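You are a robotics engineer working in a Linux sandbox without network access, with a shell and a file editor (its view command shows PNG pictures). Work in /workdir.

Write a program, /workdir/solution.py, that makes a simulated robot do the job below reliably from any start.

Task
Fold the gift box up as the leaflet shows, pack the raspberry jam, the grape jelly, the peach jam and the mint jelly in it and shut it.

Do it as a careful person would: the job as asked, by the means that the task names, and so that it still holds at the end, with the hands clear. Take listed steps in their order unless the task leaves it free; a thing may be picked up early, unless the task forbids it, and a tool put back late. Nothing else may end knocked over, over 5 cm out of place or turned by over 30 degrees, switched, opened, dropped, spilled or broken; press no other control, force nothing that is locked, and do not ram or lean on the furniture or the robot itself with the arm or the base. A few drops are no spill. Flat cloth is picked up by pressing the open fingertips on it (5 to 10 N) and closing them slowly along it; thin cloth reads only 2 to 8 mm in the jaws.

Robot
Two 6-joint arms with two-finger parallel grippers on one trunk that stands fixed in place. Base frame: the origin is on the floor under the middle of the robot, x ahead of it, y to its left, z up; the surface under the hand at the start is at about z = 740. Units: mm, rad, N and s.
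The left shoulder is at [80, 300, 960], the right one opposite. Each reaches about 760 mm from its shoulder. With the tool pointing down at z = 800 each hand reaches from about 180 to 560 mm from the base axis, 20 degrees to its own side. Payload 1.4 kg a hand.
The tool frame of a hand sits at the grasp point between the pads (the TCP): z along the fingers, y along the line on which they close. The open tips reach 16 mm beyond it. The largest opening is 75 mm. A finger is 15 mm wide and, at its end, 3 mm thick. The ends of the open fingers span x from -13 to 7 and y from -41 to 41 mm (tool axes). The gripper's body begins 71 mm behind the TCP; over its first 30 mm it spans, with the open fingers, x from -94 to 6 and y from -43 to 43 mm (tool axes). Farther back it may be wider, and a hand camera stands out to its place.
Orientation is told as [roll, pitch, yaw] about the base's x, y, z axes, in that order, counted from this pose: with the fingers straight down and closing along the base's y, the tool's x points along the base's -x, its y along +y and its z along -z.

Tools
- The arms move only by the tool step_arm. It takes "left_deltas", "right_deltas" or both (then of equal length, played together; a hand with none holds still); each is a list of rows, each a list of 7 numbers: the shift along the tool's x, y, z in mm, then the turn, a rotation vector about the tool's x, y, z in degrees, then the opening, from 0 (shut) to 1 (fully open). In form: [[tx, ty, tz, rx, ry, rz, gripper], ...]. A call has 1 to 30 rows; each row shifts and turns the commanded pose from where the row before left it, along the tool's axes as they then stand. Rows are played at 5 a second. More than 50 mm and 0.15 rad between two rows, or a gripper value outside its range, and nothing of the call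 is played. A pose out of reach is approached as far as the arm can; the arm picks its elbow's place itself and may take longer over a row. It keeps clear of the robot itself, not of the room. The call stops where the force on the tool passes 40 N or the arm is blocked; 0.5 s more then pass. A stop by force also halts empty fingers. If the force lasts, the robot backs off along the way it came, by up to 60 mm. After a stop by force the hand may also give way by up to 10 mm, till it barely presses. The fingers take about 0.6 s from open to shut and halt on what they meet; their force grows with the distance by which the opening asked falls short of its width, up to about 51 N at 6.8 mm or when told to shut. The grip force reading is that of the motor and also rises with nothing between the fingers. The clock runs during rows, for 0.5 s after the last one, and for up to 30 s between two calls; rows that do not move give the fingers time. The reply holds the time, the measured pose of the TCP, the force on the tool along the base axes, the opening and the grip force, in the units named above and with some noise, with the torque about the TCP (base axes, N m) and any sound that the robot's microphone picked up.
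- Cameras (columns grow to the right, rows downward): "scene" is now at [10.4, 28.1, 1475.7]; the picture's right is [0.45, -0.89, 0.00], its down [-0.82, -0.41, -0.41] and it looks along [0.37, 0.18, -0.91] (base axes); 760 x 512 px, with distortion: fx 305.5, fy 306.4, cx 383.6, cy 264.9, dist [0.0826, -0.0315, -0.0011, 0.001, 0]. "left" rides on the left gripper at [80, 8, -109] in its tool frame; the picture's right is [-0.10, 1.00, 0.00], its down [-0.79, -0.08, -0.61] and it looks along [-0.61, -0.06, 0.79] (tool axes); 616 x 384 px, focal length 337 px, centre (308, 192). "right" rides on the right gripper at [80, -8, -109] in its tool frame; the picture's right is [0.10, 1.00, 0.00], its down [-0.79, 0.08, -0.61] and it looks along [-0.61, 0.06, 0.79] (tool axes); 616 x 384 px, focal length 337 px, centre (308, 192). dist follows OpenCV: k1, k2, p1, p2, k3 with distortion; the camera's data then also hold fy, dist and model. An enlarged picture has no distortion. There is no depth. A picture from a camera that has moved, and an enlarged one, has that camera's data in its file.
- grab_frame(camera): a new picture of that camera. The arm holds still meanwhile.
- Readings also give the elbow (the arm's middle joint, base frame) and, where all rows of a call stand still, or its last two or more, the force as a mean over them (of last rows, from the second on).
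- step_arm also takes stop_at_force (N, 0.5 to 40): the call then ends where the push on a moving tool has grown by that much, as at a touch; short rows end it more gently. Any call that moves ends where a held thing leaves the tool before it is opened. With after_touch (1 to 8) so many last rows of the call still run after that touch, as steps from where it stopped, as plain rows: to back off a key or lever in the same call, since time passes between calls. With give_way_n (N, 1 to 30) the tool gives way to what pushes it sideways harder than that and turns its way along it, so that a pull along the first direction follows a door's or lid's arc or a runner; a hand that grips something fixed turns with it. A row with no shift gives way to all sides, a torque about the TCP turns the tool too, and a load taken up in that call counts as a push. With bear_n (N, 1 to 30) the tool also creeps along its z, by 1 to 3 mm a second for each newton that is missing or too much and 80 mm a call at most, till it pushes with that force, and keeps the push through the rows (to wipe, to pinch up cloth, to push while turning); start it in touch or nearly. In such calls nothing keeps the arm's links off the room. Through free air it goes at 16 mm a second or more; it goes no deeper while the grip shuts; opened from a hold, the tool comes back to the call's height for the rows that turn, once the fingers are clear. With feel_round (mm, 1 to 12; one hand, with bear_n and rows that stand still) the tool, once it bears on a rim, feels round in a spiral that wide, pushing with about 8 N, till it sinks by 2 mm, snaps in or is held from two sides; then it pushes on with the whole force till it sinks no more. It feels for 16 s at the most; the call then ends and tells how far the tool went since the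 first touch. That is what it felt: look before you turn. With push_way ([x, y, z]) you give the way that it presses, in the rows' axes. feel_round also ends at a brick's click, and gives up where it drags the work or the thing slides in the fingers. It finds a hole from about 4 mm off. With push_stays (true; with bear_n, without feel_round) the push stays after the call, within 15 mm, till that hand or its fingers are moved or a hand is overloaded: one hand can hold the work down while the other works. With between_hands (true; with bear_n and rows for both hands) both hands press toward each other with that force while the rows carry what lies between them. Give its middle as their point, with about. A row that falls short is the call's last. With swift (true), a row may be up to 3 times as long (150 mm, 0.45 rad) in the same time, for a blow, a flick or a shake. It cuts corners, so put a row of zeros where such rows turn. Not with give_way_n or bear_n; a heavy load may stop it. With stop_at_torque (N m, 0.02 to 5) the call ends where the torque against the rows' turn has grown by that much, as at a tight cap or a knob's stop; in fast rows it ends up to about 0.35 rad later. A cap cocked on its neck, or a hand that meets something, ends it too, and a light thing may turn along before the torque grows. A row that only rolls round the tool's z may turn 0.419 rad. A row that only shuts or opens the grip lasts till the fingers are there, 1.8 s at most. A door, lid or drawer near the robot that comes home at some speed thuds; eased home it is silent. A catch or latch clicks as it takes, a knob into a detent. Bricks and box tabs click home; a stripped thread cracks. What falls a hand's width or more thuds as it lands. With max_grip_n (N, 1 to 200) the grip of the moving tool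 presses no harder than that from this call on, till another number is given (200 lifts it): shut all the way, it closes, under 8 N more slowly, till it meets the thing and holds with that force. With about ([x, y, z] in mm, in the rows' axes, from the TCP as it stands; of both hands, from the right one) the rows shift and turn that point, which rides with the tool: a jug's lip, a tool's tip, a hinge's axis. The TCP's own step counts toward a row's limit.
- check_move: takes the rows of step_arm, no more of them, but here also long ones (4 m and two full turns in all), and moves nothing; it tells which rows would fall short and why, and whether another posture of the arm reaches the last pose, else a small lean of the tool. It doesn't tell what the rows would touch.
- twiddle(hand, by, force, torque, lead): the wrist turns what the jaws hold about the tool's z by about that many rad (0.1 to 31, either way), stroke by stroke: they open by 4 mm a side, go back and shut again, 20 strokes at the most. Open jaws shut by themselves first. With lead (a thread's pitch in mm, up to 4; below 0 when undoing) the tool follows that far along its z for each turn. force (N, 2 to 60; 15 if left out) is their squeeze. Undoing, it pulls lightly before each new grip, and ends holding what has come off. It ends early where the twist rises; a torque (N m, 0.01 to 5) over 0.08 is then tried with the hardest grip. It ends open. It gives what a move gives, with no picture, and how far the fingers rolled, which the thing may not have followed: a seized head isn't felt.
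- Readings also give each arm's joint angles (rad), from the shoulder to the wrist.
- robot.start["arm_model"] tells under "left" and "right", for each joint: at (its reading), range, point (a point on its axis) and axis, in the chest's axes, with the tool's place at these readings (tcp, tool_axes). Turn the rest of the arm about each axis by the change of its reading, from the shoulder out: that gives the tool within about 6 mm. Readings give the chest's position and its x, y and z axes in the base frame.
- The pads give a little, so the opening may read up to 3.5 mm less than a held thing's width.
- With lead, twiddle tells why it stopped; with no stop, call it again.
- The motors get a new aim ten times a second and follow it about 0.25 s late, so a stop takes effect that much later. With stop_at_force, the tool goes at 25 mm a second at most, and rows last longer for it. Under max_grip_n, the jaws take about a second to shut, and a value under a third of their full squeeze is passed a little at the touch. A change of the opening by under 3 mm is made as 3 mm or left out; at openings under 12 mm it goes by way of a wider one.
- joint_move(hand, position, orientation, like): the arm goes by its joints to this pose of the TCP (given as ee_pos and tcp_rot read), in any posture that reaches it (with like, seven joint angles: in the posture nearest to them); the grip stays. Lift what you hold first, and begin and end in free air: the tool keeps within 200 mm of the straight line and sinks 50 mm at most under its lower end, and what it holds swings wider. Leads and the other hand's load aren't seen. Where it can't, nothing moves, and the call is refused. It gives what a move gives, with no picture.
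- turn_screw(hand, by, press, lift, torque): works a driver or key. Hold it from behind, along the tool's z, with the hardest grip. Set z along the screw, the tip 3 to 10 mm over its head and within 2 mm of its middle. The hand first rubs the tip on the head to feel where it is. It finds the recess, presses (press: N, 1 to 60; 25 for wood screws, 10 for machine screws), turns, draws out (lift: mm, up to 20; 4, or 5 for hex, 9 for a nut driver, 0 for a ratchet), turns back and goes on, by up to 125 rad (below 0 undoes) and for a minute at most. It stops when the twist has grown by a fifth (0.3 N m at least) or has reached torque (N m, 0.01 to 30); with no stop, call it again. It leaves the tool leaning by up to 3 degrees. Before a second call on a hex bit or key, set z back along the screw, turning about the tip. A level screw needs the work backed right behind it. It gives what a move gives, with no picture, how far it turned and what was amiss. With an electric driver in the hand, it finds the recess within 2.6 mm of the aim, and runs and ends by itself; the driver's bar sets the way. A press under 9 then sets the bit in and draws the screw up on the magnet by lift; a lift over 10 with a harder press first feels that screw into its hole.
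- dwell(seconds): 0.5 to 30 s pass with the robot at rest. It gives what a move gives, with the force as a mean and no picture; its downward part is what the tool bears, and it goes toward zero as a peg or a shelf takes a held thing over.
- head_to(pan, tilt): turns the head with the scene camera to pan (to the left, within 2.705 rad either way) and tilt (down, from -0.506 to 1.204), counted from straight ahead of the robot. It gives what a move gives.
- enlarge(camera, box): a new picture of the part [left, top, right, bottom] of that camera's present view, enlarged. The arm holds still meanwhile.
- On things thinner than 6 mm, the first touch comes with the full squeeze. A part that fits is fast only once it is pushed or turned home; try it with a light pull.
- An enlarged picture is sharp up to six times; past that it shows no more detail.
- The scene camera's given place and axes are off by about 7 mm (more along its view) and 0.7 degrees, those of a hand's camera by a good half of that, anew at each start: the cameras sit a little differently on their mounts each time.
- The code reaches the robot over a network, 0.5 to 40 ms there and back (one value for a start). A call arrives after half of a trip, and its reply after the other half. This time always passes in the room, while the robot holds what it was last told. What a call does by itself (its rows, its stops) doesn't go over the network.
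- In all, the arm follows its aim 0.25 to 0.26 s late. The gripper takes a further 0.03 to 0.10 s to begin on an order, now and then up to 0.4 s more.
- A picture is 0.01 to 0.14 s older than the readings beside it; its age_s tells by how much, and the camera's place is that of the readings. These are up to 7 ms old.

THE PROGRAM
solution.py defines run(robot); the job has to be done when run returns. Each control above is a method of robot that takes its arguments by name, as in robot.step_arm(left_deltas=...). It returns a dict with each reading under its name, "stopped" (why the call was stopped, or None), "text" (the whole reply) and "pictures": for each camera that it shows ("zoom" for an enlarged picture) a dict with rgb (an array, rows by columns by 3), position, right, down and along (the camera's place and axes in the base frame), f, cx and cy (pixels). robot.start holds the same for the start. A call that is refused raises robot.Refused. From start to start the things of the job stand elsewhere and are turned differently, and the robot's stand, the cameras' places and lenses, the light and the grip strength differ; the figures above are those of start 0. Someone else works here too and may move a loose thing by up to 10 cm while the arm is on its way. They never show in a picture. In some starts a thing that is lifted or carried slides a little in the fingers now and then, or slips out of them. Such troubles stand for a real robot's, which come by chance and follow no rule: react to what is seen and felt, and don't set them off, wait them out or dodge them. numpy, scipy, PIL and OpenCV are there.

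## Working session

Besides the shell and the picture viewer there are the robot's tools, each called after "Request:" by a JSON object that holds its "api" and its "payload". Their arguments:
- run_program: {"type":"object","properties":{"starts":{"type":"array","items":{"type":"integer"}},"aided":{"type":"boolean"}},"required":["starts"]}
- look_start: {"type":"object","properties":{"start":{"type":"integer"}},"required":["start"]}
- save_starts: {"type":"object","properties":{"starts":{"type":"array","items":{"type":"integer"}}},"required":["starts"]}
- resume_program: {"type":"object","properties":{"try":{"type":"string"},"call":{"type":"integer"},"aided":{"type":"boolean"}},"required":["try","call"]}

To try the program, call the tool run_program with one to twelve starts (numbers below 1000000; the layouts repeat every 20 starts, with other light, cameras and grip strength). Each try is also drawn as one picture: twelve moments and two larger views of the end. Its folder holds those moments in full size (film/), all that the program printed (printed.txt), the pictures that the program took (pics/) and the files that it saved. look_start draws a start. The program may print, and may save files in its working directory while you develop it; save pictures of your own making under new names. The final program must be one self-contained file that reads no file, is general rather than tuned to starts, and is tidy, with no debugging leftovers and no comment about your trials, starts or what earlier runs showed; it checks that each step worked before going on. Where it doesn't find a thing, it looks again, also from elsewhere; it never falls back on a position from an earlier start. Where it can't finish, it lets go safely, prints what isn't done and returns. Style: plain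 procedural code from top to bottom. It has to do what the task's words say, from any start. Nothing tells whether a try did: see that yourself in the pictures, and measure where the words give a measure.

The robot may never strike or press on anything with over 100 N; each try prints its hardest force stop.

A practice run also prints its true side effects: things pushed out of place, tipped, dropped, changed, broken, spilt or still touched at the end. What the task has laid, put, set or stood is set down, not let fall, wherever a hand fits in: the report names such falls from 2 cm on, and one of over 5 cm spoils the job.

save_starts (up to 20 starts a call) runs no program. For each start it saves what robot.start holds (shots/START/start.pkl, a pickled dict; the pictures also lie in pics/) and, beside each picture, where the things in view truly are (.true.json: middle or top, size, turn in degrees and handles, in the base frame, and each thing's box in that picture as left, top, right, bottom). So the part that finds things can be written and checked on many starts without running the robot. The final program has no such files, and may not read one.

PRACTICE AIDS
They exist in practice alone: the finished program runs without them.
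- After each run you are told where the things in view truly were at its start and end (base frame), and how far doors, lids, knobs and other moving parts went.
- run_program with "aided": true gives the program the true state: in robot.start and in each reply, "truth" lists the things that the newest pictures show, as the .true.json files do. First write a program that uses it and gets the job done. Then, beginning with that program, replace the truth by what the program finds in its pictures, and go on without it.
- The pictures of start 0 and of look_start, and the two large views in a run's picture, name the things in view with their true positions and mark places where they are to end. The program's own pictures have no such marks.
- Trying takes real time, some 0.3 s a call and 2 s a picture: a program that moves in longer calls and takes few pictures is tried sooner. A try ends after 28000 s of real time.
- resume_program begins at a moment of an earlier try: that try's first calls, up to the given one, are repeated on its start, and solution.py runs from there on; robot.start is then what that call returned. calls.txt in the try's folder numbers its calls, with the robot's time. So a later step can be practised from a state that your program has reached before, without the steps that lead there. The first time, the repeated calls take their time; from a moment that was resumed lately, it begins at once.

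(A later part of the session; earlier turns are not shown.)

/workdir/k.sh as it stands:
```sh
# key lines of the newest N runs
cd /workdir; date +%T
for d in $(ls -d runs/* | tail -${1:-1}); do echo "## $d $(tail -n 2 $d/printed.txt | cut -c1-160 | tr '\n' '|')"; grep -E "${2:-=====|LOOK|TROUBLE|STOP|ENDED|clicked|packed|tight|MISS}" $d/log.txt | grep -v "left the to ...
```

```bash
cd /workdir; sh k.sh 10 "===== .* [1-9]$|TROUBLE|STOP|ENDED|tight|MISS" 150
```

```text
21:11:13
## runs/055_start21 Stopped: couldn't slide the box into reach|Not done: turn the ears in; roll the side walls over; pack the jars; bend the lid's flaps; shut the lid|
 58.0 TROUBLE the peach jam isn't where it was
 63.9 ===== stand the jars aside 1
 83.7 TROUBLE the mint jelly isn't where it was
 89.6 ===== stand the jars aside 2
 267.5 STOP stopped in row 2 (right hand): the force on the tool passed its limit at 40 N (the readings are from after the
 278.4 STOP stopped in row 3 (right hand): the force on the tool passed its limit at 42 N (the readings are from after the
 278.4 TROUBLE stopped in row 3 (right hand): the force on the tool passed its limit at 42 N (the readings are from after the stop); th
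 280.9 MISS left 16.2 [ 0.3 1.1 1.2 1.5 0.9 -1.4]
 280.9 MISS left 31.9 [ 0.3 1.1 1.2 1.5 0.9 -1.4]
 280.9 MISS left 49.5 [ 0.3 1.1 1.1 1.5 0.9 -1.4]
 283.2 MISS right 15.6 [ 0.3 1.1 1.2 1.5 0.8 -1.3]
 283.2 MISS right 31.2 [ 0.3 1.1 1.2 1.5 0.8 -1.3]
 283.2 MISS right 48.4 [ 0.3 1.1 1.1 1.5 0.8 -1.3]
 371.1 ===== raise the back wall 1
 417.7 STOP left hand out of reach, approached as far as the arm can: row 9 (row 9: the arm would meet the robot's body; short by 20.0 mm and 0.087 ra
 418.9 STOP left hand out of reach, approached as far as the arm can: row 3 (row 3: the arm would meet the robot's body; short by 37.0 mm and 0.157 ra
 419.7 STOP left hand out of reach, approached as far as the arm can: row 1 (row 1: the arm would meet the robot's body; short by 14.0 mm and 0.017 ra
 420.4 STOP left hand out of reach, approached as far as the arm can: row 1 (row 1: the arm would meet the robot's body; short by 29.0 mm and 0.052 ra
 421.2 STOP left hand out of reach, approached as far as the arm can: row 1 (row 1: the arm would meet the robot's body; short by 42.0 mm and 0.07 rad
 422.0 STOP left hand out of reach, approached as far as the arm can: row 1 (row 1: the arm would meet the robot's body; short by 48.0 mm and 0.087 ra
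 422.0 TROUBLE left hand out of reach, approached as far as the arm can: row 1 (row 1: the arm would meet the robot's body; short by 48
 428.6 ===== slide the box into reach 1
 432.6 STOP left hand out of reach, approached as far as the arm can: row 9 (row 9: the arm would meet the robot's body; short by 23.0 mm and 0.087 ra
 433.6 STOP left hand out of reach, approached as far as the arm can: row 2 (row 2: the arm would meet the robot's body; short by 6.0 mm and 0.017 rad
 434.3 STOP left hand out of reach, approached as far as the arm can: row 1 (row 1: the arm would meet the robot's body; short by 37.0 mm and 0.157 ra
 435.1 STOP left hand out of reach, approached as far as the arm can: row 1 (row 1: the arm would meet the robot's body; short by 15.0 mm and 0.035 ra
 435.8 STOP left hand out of reach, approached as far as the arm can: row 1 (row 1: the arm would meet the robot's body; short by 30.0 mm and 0.052 ra
 436.6 STOP left hand out of reach, approached as far as the arm can: row 1 (row 1: the arm would meet the robot's body; short by 46.0 mm and 0.087 ra
 437.4 STOP left hand out of reach, approached as far as the arm can: row 1 (row 1: the arm would meet the robot's body; short by 49.0 mm and 0.105 ra
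 437.4 TROUBLE left hand out of reach, approached as far as the arm can: row 1 (row 1: the arm would meet the robot's body; short by 49
 444.6 ===== slide the box into reach 2
 448.6 STOP left hand out of reach, approached as far as the arm can: row 9 (row 9: the arm would meet the robot's body; short by 31.0 mm and 0.122 ra
 449.7 STOP left hand out of reach, approached as far as the arm can: row 3 (row 3: the arm would meet the robot's body; short by 29.0 mm and 0.105 ra
 450.5 STOP left hand out of reach, approached as far as the arm can: row 1 (row 1: the arm would meet the robot's body; short by 14.0 mm and 0.017 ra
 451.2 STOP left hand out of reach, approached as far as the arm can: row 1 (row 1: the arm would meet the robot's body; short by 29.0 mm and 0.052 ra
 452.0 STOP left hand out of reach, approached as far as the arm can: row 1 (row 1: the arm would meet the robot's body; short by 42.0 mm and 0.07 rad
 452.8 STOP left hand out of reach, approached as far as the arm can: row 1 (row 1: the arm would meet the robot's body; short by 48.0 mm and 0.087 ra
 452.8 TROUBLE left hand out of reach, approached as far as the arm can: row 1 (row 1: the arm would meet the robot's body; short by 48
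## runs/055_start23 The box is folded, packed and shut.|
 69.3 TROUBLE the grape jelly isn't where it was
 75.6 ===== stand the jars aside 1
 206.4 STOP stopped in row 2 (right hand): the force on the tool passed its limit at 49 N (the readings are from after the
 206.4 TROUBLE stopped in row 2 (right hand): the force on the tool passed its limit at 49 N (the readings are from after the stop); th
 219.7 ===== raise the front wall 1
 250.3 MISS right 18.7 [ 0.3 1.2 1.1 1.5 0.8 -1.3]
 409.2 STOP stopped in row 5 (right hand): the force on the tool passed its limit at 40 N (the readings are from after the
## runs/055_start26 The box is folded, packed and shut.|
 540.9 ===== pack the raspberry jam 1
## runs/055_start27 Stopped: couldn't slide the box into reach|Not done: shut the lid|
 32.4 STOP right hand out of reach, approached as far as the arm can: row 11 (row 11: the arm would meet the robot's body; short by 5.0 mm and 0.052 
 33.0 STOP right hand out of reach, approached as far as the arm can: row 1 (row 1: the arm would meet the robot's body; short by 14.0 mm and 0.157 r
 34.0 STOP right hand out of reach, approached as far as the arm can: row 1 (row 1: the arm would meet the robot's body; short by 36.0 mm and 0.105 r
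 96.1 ===== slide the blank into reach 1
 197.3 STOP stopped in row 3 (left hand): the force on the tool passed its limit at 47 N (the readings are from after the 
 197.3 TROUBLE stopped in row 3 (left hand): the force on the tool passed its limit at 47 N (the readings are from after the stop); the
 209.8 ===== raise the front wall 1
 647.6 ===== pack the mint jelly 1
 766.9 ===== bend the tuck flap 1
 797.5 ===== bend the tuck flap 2
 837.9 STOP left hand out of reach, approached as far as the arm can: row 14 (row 14: the arm would meet the robot's body; short by 31.0 mm and 0.122 
 838.6 STOP left hand out of reach, approached as far as the arm can: row 1 (row 1: the arm would meet the robot's body; short by 11.0 mm and 0.017 ra
 839.4 STOP left hand out of reach, approached as far as the arm can: row 1 (row 1: the arm would meet the robot's body; short by 25.0 mm and 0.035 ra
 840.1 STOP left hand out of reach, approached as far as the arm can: row 1 (row 1: the arm would meet the robot's body; short by 40.0 mm and 0.052 ra
 840.8 STOP left hand out of reach, approached as far as the arm can: row 1 (row 1: the arm would meet the robot's body; short by 49.0 mm and 0.07 rad
 840.8 TROUBLE left hand out of reach, approached as far as the arm can: row 1 (row 1: the arm would meet the robot's body; short by 49
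 844.3 STOP left hand out of reach, approached as far as the arm can: row 5 (row 5: the arm would meet the robot's body; short by 9.0 mm and 0.0 rad)
 845.0 STOP left hand out of reach, approached as far as the arm can: row 1 (row 1: the arm would meet the robot's body; short by 21.0 mm and 0.0 rad)
 849.8 ===== slide the box into reach 1
 854.4 STOP left hand out of reach, approached as far as the arm can: row 14 (row 14: the arm would meet the robot's body; short by 27.0 mm and 0.105 
 855.1 STOP left hand out of reach, approached as far as the arm can: row 1 (row 1: the arm would meet the robot's body; short by 10.0 mm and 0.017 ra
 855.8 STOP left hand out of reach, approached as far as the arm can: row 1 (row 1: the arm would meet the robot's body; short by 24.0 mm and 0.017 ra
 856.5 STOP left hand out of reach, approached as far as the arm can: row 1 (row 1: the arm would meet the robot's body; short by 39.0 mm and 0.035 ra
 857.3 STOP left hand out of reach, approached as far as the arm can: row 1 (row 1: the arm would meet the robot's body; short by 48.0 mm and 0.052 ra
 857.3 TROUBLE left hand out of reach, approached as far as the arm can: row 1 (row 1: the arm would meet the robot's body; short by 48
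 861.3 STOP left hand out of reach, approached as far as the arm can: row 5 (row 5: the arm would meet the robot's body; short by 7.0 mm and 0.0 rad)
 862.0 STOP left hand out of reach, approached as far as the arm can: row 1 (row 1: the arm would meet the robot's body; short by 21.0 mm and 0.0 rad)
 865.4 ===== slide the box into reach 2
 869.9 STOP left hand out of reach, approached as far as the arm can: row 14 (row 14: the arm would meet the robot's body; short by 30.0 mm and 0.105 
 870.6 STOP left hand out of reach, approached as far as the arm can: row 1 (row 1: the arm would meet the robot's body; short by 10.0 mm and 0.017 ra
 871.3 STOP left hand out of reach, approached as far as the arm can: row 1 (row 1: the arm would meet the robot's body; short by 22.0 mm and 0.035 ra
 872.0 STOP left hand out of reach, approached as far as the arm can: row 1 (row 1: the arm would meet the robot's body; short by 35.0 mm and 0.035 ra
 872.7 STOP left hand out of reach, approached as far as the arm can: row 1 (row 1: the arm would meet the robot's body; short by 49.0 mm and 0.052 ra
 872.7 TROUBLE left hand out of reach, approached as far as the arm can: row 1 (row 1: the arm would meet the robot's body; short by 49
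 876.9 STOP left hand out of reach, approached as far as the arm can: row 5 (row 5: the arm would meet the robot's body; short by 11.0 mm and 0.0 rad)
 877.6 STOP left hand out of reach, approached as far as the arm can: row 1 (row 1: the arm would meet the robot's body; short by 21.0 mm and 0.0 rad)
## runs/055_start29 The box is folded, packed and shut.|
 117.1 ===== slide the blank into reach 1
 225.2 TROUBLE a finger missed the front wall's edge
 226.0 STOP stopped in row 1 (left hand): the force on the tool passed its limit at 42 N (the readings are from after the 
 240.2 ===== raise the front wall 1
 292.9 STOP stopped in row 3 (left hand): the force on the tool passed its limit at 45 N (the readings are from after the 
 292.9 TROUBLE stopped in row 3 (left hand): the force on the tool passed its limit at 45 N (the readings are from after the stop); the
 305.8 ===== raise the front wall 2
 335.4 MISS left 15.6 [ 0.3 1.3 1. 1.5 0.8 -1.3]
 336.9 STOP stopped in row 3 (left hand): the force on the tool passed its limit at 50 N (the readings are from after the 
 336.9 TROUBLE stopped in row 3 (left hand): the force on the tool passed its limit at 50 N (the readings are from after the stop); the
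 336.9 MISS left 13.6 [ 0.3 1.2 1.1 1.5 0.9 -1.3]
 337.6 MISS left 13.4 [ 0.3 1.2 1.1 1.5 0.9 -1.3]
 341.0 MISS left 13.6 [ 0.3 1.2 1.1 1.5 0.9 -1.3]
 341.8 MISS left 30.2 [ 0.3 1.3 1. 1.5 0.9 -1.3]
 341.8 MISS left 49.5 [ 0.3 1.3 0.9 1.5 0.9 -1.4]
 343.4 MISS right 14.6 [ 0.3 1.2 1.1 1.5 0.8 -1.2]
 343.4 MISS right 30.9 [ 0.3 1.2 1. 1.5 0.8 -1.2]
 343.4 MISS right 49.6 [ 0.2 1.2 0.9 1.5 0.8 -1.3]
 343.4 tight way left 852.3 12
 348.0 tight way right 937.2 11
## runs/055_start31 Stopped: couldn't raise the front wall|Not done: raise the front and back walls; turn the ears in; roll the side walls over; pack the jars; bend the lid's flaps; shut the lid|
 33.1 STOP right hand out of reach, approached as far as the arm can: row 9 (row 9: the arm would meet the robot's body; short by 6.0 mm and 0.052 ra
 124.3 ===== slide the blank into reach 1
 138.8 ===== slide the blank into reach 2
 218.7 STOP right hand out of reach, approached as far as the arm can: row 1 (row 1: the arm would meet the robot's body; short by 5.0 mm and 0.017 ra
 220.0 STOP right hand out of reach, approached as far as the arm can: row 1 (row 1: the arm would meet the robot's body; short by 5.0 mm and 0.017 ra
 220.9 STOP right hand out of reach, approached as far as the arm can: row 2 (row 2: the arm would meet the robot's body; short by 5.0 mm and 0.017 ra
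 222.3 STOP stopped in row 3 (left hand): the force on the tool passed its limit at 40 N (the readings are from after the 
 222.3 TROUBLE stopped in row 3 (left hand): the force on the tool passed its limit at 40 N (the readings are from after the stop); the
 235.8 ===== raise the front wall 1
 243.8 STOP right hand out of reach, approached as far as the arm can: row 1 (row 1: the arm would meet the robot's body; short by 5.0 mm and 0.017 ra
 245.1 STOP right hand out of reach, approached as far as the arm can: row 1 (row 1: the arm would meet the robot's body; short by 5.0 mm and 0.017 ra
 246.1 STOP right hand out of reach, approached as far as the arm can: row 2 (row 2: the arm would meet the robot's body; short by 4.0 mm and 0.017 ra
 247.2 STOP stopped in row 3 (left hand): the force on the tool passed its limit at 42 N (the readings are from after the 
 247.2 TROUBLE stopped in row 3 (left hand): the force on the tool passed its limit at 42 N (the readings are from after the stop); the
 260.5 ===== raise the front wall 2
 268.1 STOP right hand out of reach, approached as far as the arm can: row 1 (row 1: the arm would meet the robot's body; short by 5.0 mm and 0.017 ra
 269.3 STOP right hand out of reach, approached as far as the arm can: row 1 (row 1: the arm would meet the robot's body; short by 3.0 mm and 0.017 ra
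 270.1 STOP right hand out of reach, approached as far as the arm can: row 1 (row 1: the arm would meet the robot's body; short by 4.0 mm and 0.017 ra
 270.8 STOP right hand out of reach, approached as far as the arm can: row 1 (row 1: the arm would meet the robot's body; short by 12.0 mm and 0.052 r
 271.8 STOP stopped in row 2 (left hand): the force on the tool passed its limit at 46 N (the readings are from after the 
 271.8 TROUBLE stopped in row 2 (left hand): the force on the tool passed its limit at 46 N (the readings are from after the stop); the
 284.5 ===== raise the front wall 3
 291.8 STOP right hand out of reach, approached as far as the arm can: row 1 (row 1: the arm would meet the robot's body; short by 4.0 mm and 0.017 ra
 301.9 STOP stopped in row 1 (left hand): the force on the tool passed its limit at 42 N (the readings are from after the 
 301.9 TROUBLE stopped in row 1 (left hand): the force on the tool passed its limit at 42 N (the readings are from after the stop); the
## runs/055_start34 Stopped: couldn't slide the box into reach|Not done: shut the lid|
 522.6 STOP stopped in row 1 (left hand): the force on the tool passed its limit at 40 N (the readings are from after the 
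 522.6 TROUBLE stopped in row 1 (left hand): the force on the tool passed its limit at 40 N (the readings are from after the stop); the
 535.6 ===== lock the left side wall 1
 561.7 STOP left hand out of reach, approached as far as the arm can: row 1 (row 1: the arm would meet the other arm; short by 5.0 mm and 0.017 rad)
 805.5 ===== bend the tuck flap 1
 848.2 STOP right hand out of reach, approached as far as the arm can: row 14 (row 14: the arm would meet the robot's body; short by 24.0 mm and 0.087
 849.0 STOP right hand out of reach, approached as far as the arm can: row 1 (row 1: the arm would meet the robot's body; short by 10.0 mm and 0.0 rad
 849.7 STOP right hand out of reach, approached as far as the arm can: row 1 (row 1: the arm would meet the robot's body; short by 24.0 mm and 0.017 r
 850.4 STOP right hand out of reach, approached as far as the arm can: row 1 (row 1: the arm would meet the robot's body; short by 38.0 mm and 0.035 r
 851.2 STOP right hand out of reach, approached as far as the arm can: row 1 (row 1: the arm would meet the robot's body; short by 48.0 mm and 0.035 r
 851.2 TROUBLE right hand out of reach, approached as far as the arm can: row 1 (row 1: the arm would meet the robot's body; short by 4
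 859.0 ===== slide the box into reach 1
 864.8 STOP right hand out of reach, approached as far as the arm can: row 18 (row 18: the arm would meet the robot's body; short by 11.0 mm and 0.0 r
 865.5 STOP right hand out of reach, approached as far as the arm can: row 1 (row 1: the arm would meet the robot's body; short by 52.0 mm and 0.0 rad
 866.2 STOP right hand out of reach, approached as far as the arm can: row 1 (row 1: the arm would meet the robot's body; short by 12.0 mm and 0.0 rad
 867.0 STOP right hand out of reach, approached as far as the arm can: row 1 (row 1: the arm would meet the robot's body; short by 26.0 mm and 0.0 rad
 867.7 STOP right hand out of reach, approached as far as the arm can: row 1 (row 1: the arm would meet the robot's body; short by 39.0 mm and 0.0 rad
 868.4 STOP right hand out of reach, approached as far as the arm can: row 1 (row 1: the arm would meet the robot's body; short by 50.0 mm and 0.0 rad
 868.4 TROUBLE right hand out of reach, approached as far as the arm can: row 1 (row 1: the arm would meet the robot's body; short by 5
 872.8 STOP right hand out of reach, approached as far as the arm can: row 6 (row 6: the arm would meet the robot's body; short by 11.0 mm and 0.0 rad
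 876.4 ===== slide the box into reach 2
 881.7 STOP right hand out of reach, approached as far as the arm can: row 18 (row 18: the arm would meet the robot's body; short by 16.0 mm and 0.0 r
 882.4 STOP right hand out of reach, approached as far as the arm can: row 1 (row 1: the arm would meet the robot's body; short by 50.0 mm and 0.0 rad
 883.2 STOP right hand out of reach, approached as far as the arm can: row 1 (row 1: the arm would meet the robot's body; short by 12.0 mm and 0.0 rad
 883.9 STOP right hand out of reach, approached as far as the arm can: row 1 (row 1: the arm would meet the robot's body; short by 26.0 mm and 0.0 rad
 884.6 STOP right hand out of reach, approached as far as the arm can: row 1 (row 1: the arm would meet the robot's body; short by 39.0 mm and 0.0 rad
 885.4 STOP right hand out of reach, approached as far as the arm can: row 1 (row 1: the arm would meet the robot's body; short by 49.0 mm and 0.0 rad
 885.4 TROUBLE right hand out of reach, approached as far as the arm can: row 1 (row 1: the arm would meet the robot's body; short by 4
 889.8 STOP right hand out of reach, approached as far as the arm can: row 6 (row 6: the arm would meet the robot's body; short by 11.0 mm and 0.0 rad
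## runs/055_start35 The box is folded, packed and shut.|
 101.0 ===== slide the blank into reach 1
 371.5 STOP stopped in row 5 (right hand): the force on the tool passed its limit at 40 N (the readings are from after the
## runs/055_start37 The box is folded, packed and shut.|
## runs/055_start38 Stopped: couldn't raise the front wall|Not done: raise the front and back walls; turn the ears in; roll the side walls over; pack the jars; bend the lid's flaps; shut the lid|
 182.1 STOP stopped in row 10 (left hand): the arm was blocked (arm near the other arm); the commanded pose is now the mea
 182.1 TROUBLE stopped in row 10 (left hand): the arm was blocked (arm near the other arm); the commanded pose is now the measured one
 193.4 ===== raise the front wall 1
 197.0 STOP left hand out of reach, approached as far as the arm can: row 10 (row 10: the arm would meet the other arm; short by 4.0 mm and 0.017 rad)
 197.8 STOP left hand out of reach, approached as far as the arm can: row 1 (row 1: the arm would meet the other arm; short by 19.0 mm and 0.0 rad)
 198.6 STOP left hand out of reach, approached as far as the arm can: row 1 (row 1: the arm would meet the other arm; short by 40.0 mm and 0.017 rad)
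 199.3 STOP left hand out of reach, approached as far as the arm can: row 1 (row 1: the arm would meet the other arm; short by 35.0 mm and 0.0 rad)
 200.1 STOP left hand out of reach, approached as far as the arm can: row 1 (row 1: the arm would meet the other arm; short by 25.0 mm and 0.0 rad)
 200.1 TROUBLE left hand out of reach, approached as far as the arm can: row 1 (row 1: the arm would meet the other arm; short by 25.0 
 213.3 ===== raise the front wall 2
 216.9 STOP left hand out of reach, approached as far as the arm can: row 10 (row 10: the arm would meet the other arm; short by 4.0 mm and 0.017 rad)
 217.9 STOP left hand out of reach, approached as far as the arm can: row 2 (row 2: the arm would meet the other arm; short by 10.0 mm and 0.0 rad)
 218.7 STOP left hand out of reach, approached as far as the arm can: row 1 (row 1: the arm would meet the other arm; short by 18.0 mm and 0.0 rad)
 219.6 STOP left hand out of reach, approached as far as the arm can: row 1 (row 1: the arm would meet the other arm; short by 21.0 mm and 0.0 rad)
 221.0 STOP left hand out of reach, approached as far as the arm can: row 4 (row 4: the arm would meet the other arm; short by 4.0 mm and 0.0 rad)
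 221.8 STOP left hand out of reach, approached as far as the arm can: row 1 (row 1: the arm would meet the other arm; short by 9.0 mm and 0.0 rad)
 222.5 STOP left hand out of reach, approached as far as the arm can: row 1 (row 1: the arm would meet the other arm; short by 8.0 mm and 0.0 rad)
 223.4 STOP stopped in row 2 (left hand): the arm was blocked (arm near the other arm); the commanded pose is now the meas
 223.4 TROUBLE stopped in row 2 (left hand): the arm was blocked (arm near the other arm); the commanded pose is now the measured one
 235.1 ===== raise the front wall 3
 238.7 STOP left hand out of reach, approached as far as the arm can: row 10 (row 10: the arm would meet the other arm; short by 4.0 mm and 0.017 rad)
 239.5 STOP left hand out of reach, approached as far as the arm can: row 1 (row 1: the arm would meet the other arm; short by 11.0 mm and 0.0 rad)
 240.3 STOP left hand out of reach, approached as far as the arm can: row 1 (row 1: the arm would meet the other arm; short by 13.0 mm and 0.0 rad)
 241.0 STOP left hand out of reach, approached as far as the arm can: row 1 (row 1: the arm would meet the other arm; short by 18.0 mm and 0.0 rad)
 241.8 STOP left hand out of reach, approached as far as the arm can: row 1 (row 1: the arm would meet the other arm; short by 22.0 mm and 0.0 rad)
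 241.8 TROUBLE left hand out of reach, approached as far as the arm can: row 1 (row 1: the arm would meet the other arm; short by 22.0 
```

```bash
cd /workdir; ls; wc -l dev/*.py; cat b.sh f.sh k.sh l.sh; ls runs | tail -15
```

```text
b.sh
dev
dev_old
f.sh
k.sh
l.sh
pics
runs
shots
solution.py
start0
   369 dev/a_core.py
   297 dev/b_vision.py
    90 dev/b_wthings.py
    65 dev/c_0box.py
   145 dev/c_0look.py
   118 dev/c_1way.py
   156 dev/c_2jars.py
   342 dev/c_3fold.py
   133 dev/c_5lid.py
   138 dev/c_7main.py
    63 dev/calfit.py
    35 dev/calmodel.py
    94 dev/d_dev.py
    48 dev/dry.py
     4 dev/ed.py
    18 dev/geo.py
    61 dev/lib0.py
    22 dev/lidview.py
    19 dev/looktest.py
    10 dev/mont.py
    73 dev/off.py
    15 dev/rect.py
    25 dev/rect2.py
    10 dev/showims.py
     1 dev/x.py
    34 dev/x_cal.py
    34 dev/x_front.py
    28 dev/x_hand.py
  2447 total
cd /workdir; cat dev/a_core.py $(ls dev/b_*.py) $(ls dev/c_*.py 2>/dev/null) dev/d_dev.py dev/${1:-x}.py > solution.py; python3 -c "import ast;ast.parse(open('solution.py').read())"; date
# f.sh run t0 t1 [width] : a stretch of a run's log
grep -v SAVED /workdir/runs/$1/log.txt | awk -v a=$2 -v b=$3 '$1>=a && $1<=b' | cut -c1-${4:-130} | sed 's/  */ /g; s/stopped in row//; s/: the held thing left.*/ slip/'
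# key lines of the newest N runs
cd /workdir; date +%T
for d in $(ls -d runs/* | tail -${1:-1}); do echo "## $d $(tail -n 2 $d/printed.txt | cut -c1-160 | tr '\n' '|')"; grep -E "${2:-=====|LOOK|TROUBLE|STOP|ENDED|clicked|packed|tight|MISS}" $d/log.txt | grep -v "left the tool" | cut -c1-${3:-150} | sed 's/  */ /g'; done
cd /workdir; d=$(ls -d runs/* | tail -1); date +%T; echo $d; cut -c1-${1:-230} $d/log.txt; tail -n 5 $d/printed.txt; tail -1 $d/calls.txt
050_start14
051_start16
052_start16
053_start16
054_start12
055_start21
055_start23
055_start26
055_start27
055_start29
055_start31
055_start34
055_start35
055_start37
055_start38
```

```bash
cd /workdir; cat dev/a_core.py
```

```text
"""Fold a roll-end gift box, pack four jars in it and shut it.

Frames: "room" is the base frame as the cameras see it; "box" has its origin on the table under the
middle of the box's floor, x toward the lid, y to the left and z up. Lengths are mm, angles degrees
unless they are joint angles or rotation vectors.
"""
import re
from contextlib import suppress
from types import SimpleNamespace

import cv2
import numpy as np
from scipy.ndimage import map_coordinates
from scipy.optimize import least_squares, linear_sum_assignment
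from scipy.spatial import cKDTree
from scipy.spatial.transform import Rotation

HANDS = ("left", "right")
SIDE = {"left": 1, "right": -1}
JOINTS = [0, 1, 3, 4, 5, 6]
TABLE = 740.0
DOWN = np.diag([-1.0, 1.0, -1.0])
FULL_GAP = 75.0
TIP_Z = 16.0
TIP = (0.0, 0.0, TIP_Z)

S = SimpleNamespace()


class Trouble(Exception):
    """A step could not be done."""


# ---------------------------------------------------------------- geometry

def turn(vector):
    vector = np.asarray(vector, float)
    angle = np.linalg.norm(vector)
    if angle < 1e-12:
        return np.eye(3)
    x, y, z = vector / angle
    cross = np.array([[0, -z, y], [z, 0, -x], [-y, x, 0]])
    return np.eye(3) + np.sin(angle) * cross + (1 - np.cos(angle)) * (cross @ cross)


def rotvec(matrix):
    return Rotation.from_matrix(matrix).as_rotvec()


def rot_x(degrees):
    return turn([np.radians(degrees), 0, 0])


def rot_y(degrees):
    return turn([0, np.radians(degrees), 0])


def rot_z(degrees):
    return turn([0, 0, np.radians(degrees)])


def pose(axes=np.eye(3), place=(0, 0, 0)):
    matrix = np.eye(4)
    matrix[:3, :3] = axes
    matrix[:3, 3] = place
    return matrix


def inverse(frame):
    return pose(frame[:3, :3].T, -frame[:3, :3].T @ frame[:3, 3])


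def carry(frame, points):
    return np.asarray(points, float) @ frame[:3, :3].T + frame[:3, 3]


def unit(vector):
    vector = np.asarray(vector, float)
    return vector / np.linalg.norm(vector, axis=-1, keepdims=True)


def nearest_rotation(matrix):
    u, _, v = np.linalg.svd(matrix)
    return u @ v


def flat_pose(x, y, yaw):
    return pose(rot_z(yaw), [x, y, TABLE])


def yaw_of(frame):
    return np.degrees(np.arctan2(frame[1, 0], frame[0, 0]))


def between(first, second, share):
    axes = first[:3, :3] @ turn(share * rotvec(first[:3, :3].T @ second[:3, :3]))
    return pose(axes, first[:3, 3] + share * (second[:3, 3] - first[:3, 3]))


def apart(first, second):
    """Distance (mm) and turn (degrees) between two poses."""
    return (np.linalg.norm(second[:3, 3] - first[:3, 3]),
            np.degrees(np.linalg.norm(rotvec(first[:3, :3].T @ second[:3, :3]))))


# ---------------------------------------------------------------- arm model

# What an arm's calibration holds: joint offsets, sag per N m, shift and lean of its foot, and the
# turn and shift of its camera on the mount. First the usual value, then the usual spread.
OFFSET, SAG, FOOT, LEAN, EYE_TURN, EYE_SHIFT = (slice(0, 6), slice(6, 12), slice(12, 15), slice(15, 18),
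                                                slice(18, 21), slice(21, 24))
USUAL = np.r_[np.zeros(6), 0, 0.04, 0.12, 0.45, 0.45, 0.3, np.zeros(12)]
SPREAD = np.r_[[3.0] * 6, 0.01, 0.05, 0.1, 0.15, 0.15, 0.15, [12.0] * 3, 0.4, 0.6, 0.4, [0.4] * 3, [4.0] * 3]
STIFFNESS = np.array([250.0, 300.0, 300.0, 14.0, 14.0, 10.0])


def load_arm(start, hand):
    model = start["arm_model"][hand]
    chest = np.round(start["chest position"])
    return SimpleNamespace(
        zero=np.array(model["at"])[JOINTS], limits=np.array(model["range"])[JOINTS],
        points=np.array(model["point"])[JOINTS] + chest, axes=unit(np.array(model["axis"])[JOINTS]),
        tool=pose(nearest_rotation(np.array(model["tool_axes"]).T), np.array(model["tcp"]) + chest),
        fit=USUAL.copy(), eye=None, views=[], tips=[], lens=None, aim=None, sent=None, joints=None, bias=None, gap=FULL_GAP,
        load=None)


def chain(arm, joints):
    """The tool's pose and each joint's point and axis by the maker's model."""
    axes, place, points, directions = np.eye(3), np.zeros(3), [], []
    for point, axis, angle in zip(arm.points, arm.axes, joints - arm.zero):
        points.append(axes @ point + place)
        directions.append(axes @ axis)
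        step = turn(axis * angle)
        place = place + axes @ (point - step @ point)
        axes = axes @ step
    return pose(axes, place) @ arm.tool, np.array(points), np.array(directions)


def weight_torques(arm, joints):
    tool, points, axes = chain(arm, joints)
    middles = np.array([points[0], (points[1] + points[2]) / 2, (points[2] + points[3]) / 2, points[4], points[5],
                        carry(tool, [-35, 0, -90])])
    weights = np.array([0, 1.3, 1.0, 0.45, 0.4, 0.7]) * 9.81e-3
    arms = (weights[None, :, None] * (middles[None] - points[:, None]) * np.triu(np.ones((6, 6)))[..., None]).sum(1)
    return axes[:, 1] * arms[:, 0] - axes[:, 0] * arms[:, 1]


def foot_pose(arm, fit):
    return pose(turn(np.radians(fit[LEAN])), arm.points[0] + fit[FOOT]) @ pose(place=-arm.points[0])


def joint_error(fit, torques):
    return np.radians(fit[OFFSET] + fit[SAG] * torques)


def true_pose(arm, joints, fit=None, torques=None):
    """Where the tool really is at these joint readings."""
    fit = arm.fit if fit is None else fit
    torques = weight_torques(arm, joints) if torques is None else torques
    return foot_pose(arm, fit) @ chain(arm, joints + joint_error(fit, torques))[0]


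def solve(arm, target, joints, limits):
    """Joint angles that put the maker's model at the target, and what is left of the way there."""
    scale = np.array([1, 1, 1, 150, 150, 150.0])
    joints = joints.copy()
    for _ in range(40):
        tool, points, axes = chain(arm, joints)
        miss = np.r_[target[:3, 3] - tool[:3, 3], rotvec(target[:3, :3] @ tool[:3, :3].T)] * scale
        if np.linalg.norm(miss) < 0.03:
            break
        jacobian = np.vstack([np.cross(axes, tool[:3, 3] - points).T, axes.T]) * scale[:, None]
        step = np.linalg.solve(jacobian.T @ jacobian + 4 * np.eye(6), jacobian.T @ miss)
        joints = np.clip(joints + step * min(1, 0.4 / np.abs(step).max()), limits[:, 0], limits[:, 1])
    return joints, np.linalg.norm(miss)


def joints_for(arm, target, near=None):
    """Joint readings at which the tool really is at the target, and by how much it misses."""
    near = arm.joints if near is None else near
    error = joint_error(arm.fit, weight_torques(arm, near))
    limits = arm.limits + error[:, None] + [0.02, -0.02]
    limits[2, 0] = 0.35
    joints, miss = solve(arm, inverse(foot_pose(arm, arm.fit)) @ target, near + error, limits)
    return joints - joint_error(arm.fit, weight_torques(arm, joints - error)), miss


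def read_pose(hand):
    axes = Rotation.from_euler("xyz", S.reply[hand + "_tcp_rot"]).as_matrix() @ DOWN
    return pose(axes, S.reply[hand + "_ee_pos"])


def read_joints(hand):
    arm = S.arms[hand]
    return solve(arm, read_pose(hand), np.array(S.reply[hand + "_joint angles"])[JOINTS], arm.limits + [-1, 1])[0]


def load_torques(arm, joints, force, torque=(0, 0, 0), point=(0, 0, 0)):
    """Joint torques (N m) from a force at a point of the tool and a torque, both along the room's axes."""
    tool, points, axes = chain(arm, joints)
    return np.cross(axes, carry(tool, point) - points) @ force / 1000 + axes @ torque


def tool_now(hand, loaded=False):
    arm, joints = S.arms[hand], read_joints(hand)
    torques = weight_torques(arm, joints)
    if loaded:
        torques = torques + load_torques(arm, joints, S.reply[hand + "_force"], S.reply[hand + "_wrist_torque"])
    return true_pose(arm, joints, torques=torques)


def strain(hand, target, force, point=TIP):
    """How far to overshoot each joint so that the tool, held at the target by what it touches, pushes with that force."""
    arm = S.arms[hand]
    torques = load_torques(arm, joints_for(arm, target)[0], S.box[:3, :3] @ force, point=point)
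    return torques * (1 / STIFFNESS + np.radians(arm.fit[SAG]))


def trail(hand):
    """How far each joint stays behind what it was told."""
    arm = S.arms[hand]
    return arm.joints + arm.bias - read_joints(hand)


def gap_now(hand):
    return S.reply[hand + "_finger_gap"]


def felt(hand):
    """The force on the tool along the box's axes."""
    return S.box[:3, :3].T @ S.reply[hand + "_force"]


def where(hand, point=TIP):
    """Where a point of the tool is, in the box's frame."""
    return carry(inverse(S.box) @ tool_now(hand, True), point)


def take_stock(hand):
    """Start the commands afresh from where the hand stands."""
    arm = S.arms[hand]
    arm.joints, arm.bias, arm.sent, arm.aim = read_joints(hand), np.zeros(6), read_pose(hand), tool_now(hand)


# ---------------------------------------------------------------- motion

def note(reply):
    """Keep the newest readings, and all that was said and heard."""
    S.reply = {**S.reply, **reply}
    S.heard += reply["text"]
    return reply


def wait(seconds):
    note(S.robot.dwell(seconds=seconds))


def row_toward(hand, frame, gap, bias):
    """The next row of a hand's command."""
    arm = S.arms[hand]
    arm.aim, arm.gap, arm.bias = frame, gap, bias
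    arm.joints, miss = joints_for(arm, frame)
    asked = np.clip(arm.joints + bias, arm.limits[:, 0] + 0.01, arm.limits[:, 1] - 0.01)
    if miss > 3: log("MISS", hand, miss, arm.joints)  # dev
    if miss > 40:
        raise Trouble("the " + hand + " arm can't reach there")
    step = inverse(arm.sent) @ chain(arm, asked)[0]
    shift, spin = step[:3, 3], rotvec(step[:3, :3])
    share = min(1, 49.5 / (np.linalg.norm(shift) + 1e-9), 0.149 / (np.linalg.norm(spin) + 1e-9))
    arm.sent = arm.sent @ pose(turn(share * spin), share * shift)
    return [round(float(value), 4) for value in (*(share * shift), *np.degrees(share * spin), np.clip(gap / FULL_GAP, 0, 1))]


def send(paths, options):
    """Send one call's rows. Returns why it ended early, or None."""
    before = {hand: dict(vars(S.arms[hand])) for hand in paths}
    try:
        rows = {hand + "_deltas": [row_toward(hand, *entry) for entry in path] for hand, path in paths.items()}
        reply = note(S.robot.step_arm(**rows, **options))
    except (Trouble, S.robot.Refused) as reason:
        for hand in paths:
            vars(S.arms[hand]).update(before[hand])
        raise Trouble(str(reason))
    short = re.search(r"\w+ hand out of reach.*", reply["text"])
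    return reply["stopped"] or (short and short.group())


def play(paths, **options):
    """Play paths {hand: [(pose, gap, bias), ...]}, one entry a row.

    A call also ends where card slips from between the fingers, where a row falls short, and where a hand that only
    holds the box down is overloaded; then the rest is played. Any other stop is trouble.
    """
    length, first, halts = max(len(path) for path in paths.values()), 0, 0
    paths = {hand: path + path[-1:] * (length - len(path)) for hand, path in paths.items()}
    while first < length:
        halt = send({hand: path[first:first + 30] for hand, path in paths.items()}, options)
        if not halt:
            first += 30
            continue
        log("STOP", halt[:200 if "reach" in halt else 110])
        for hand in paths:
            take_stock(hand)
        halts += 1
        row = re.search(r"row (\d+)", halt)
        holders = [hand for hand in HANDS if hand not in paths and "(" + hand + " hand)" in halt]
        slipped = "left the tool" in halt and not any(S.arms[hand].load for hand in paths)
        if not row or halts > 3 or not (slipped or holders or "out of reach" in halt):
            raise Trouble(halt)
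        for hand in holders:
            hold = (S.arms[hand].aim, S.arms[hand].gap, 0.7 * S.arms[hand].bias)
            take_stock(hand)
            play({hand: [hold] * 2})
        first += int(row.group(1)) - ("out of reach" not in halt)


def to(frame=None, gap=None, push=None, point=TIP, bias=None, pace=None):
    """A station of a path: a pose, a finger gap, and a push (box axes, at a point of the tool) or a joint bias."""
    return SimpleNamespace(frame=frame, gap=gap, push=push, point=point, bias=bias, pace=pace)


def line(hand, stations, pace=25.0, spin=7.0):
    """Rows along straight lines through stations or bare poses."""
    arm = S.arms[hand]
    here, gap, bias, rows = arm.aim, arm.gap, arm.bias, []
    for station in stations:
        station = to(station) if isinstance(station, np.ndarray) else station
        there = here if station.frame is None else station.frame
        new_gap = gap if station.gap is None else station.gap
        new_bias = np.zeros(6) if station.bias is None else station.bias
        if station.push is not None:
            new_bias = new_bias + strain(hand, there, station.push, station.point)
        distance, angle = apart(here, there)
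        count = int(np.ceil(max(distance / (station.pace or pace), angle / spin, abs(new_gap - gap) / 25,
                                np.abs(new_bias - bias).max() / 0.05, 1)))
        for share in np.arange(1, count + 1) / count:
            rows.append((between(here, there, share), gap + share * (new_gap - gap), bias + share * (new_bias - bias)))
        here, gap, bias = there, new_gap, new_bias
    return rows


def other(hand):
    return HANDS[hand == "left"]


def raised(frame, height):
    return pose(place=[0, 0, height]) @ frame


def backed(frame, distance):
    return frame @ pose(place=[0, 0, -distance])


def both(stations, pace=25.0, spin=7.0, **options):
    """Move both hands at once through stations(hand)."""
    play({hand: line(hand, stations(hand), pace, spin) for hand in HANDS}, **options)


def go(hand, *stations, pace=25.0, **options):
    play({hand: line(hand, stations, pace)}, **options)


def begin(robot):
    S.robot, S.reply, S.heard = robot, robot.start, ""
    S.box, S.angles, S.jars, S.packed, S.leaflet = None, {}, {}, [], np.zeros((0, 3))
    S.arms = {hand: load_arm(robot.start, hand) for hand in HANDS}
    for hand in HANDS:
        take_stock(hand)
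```

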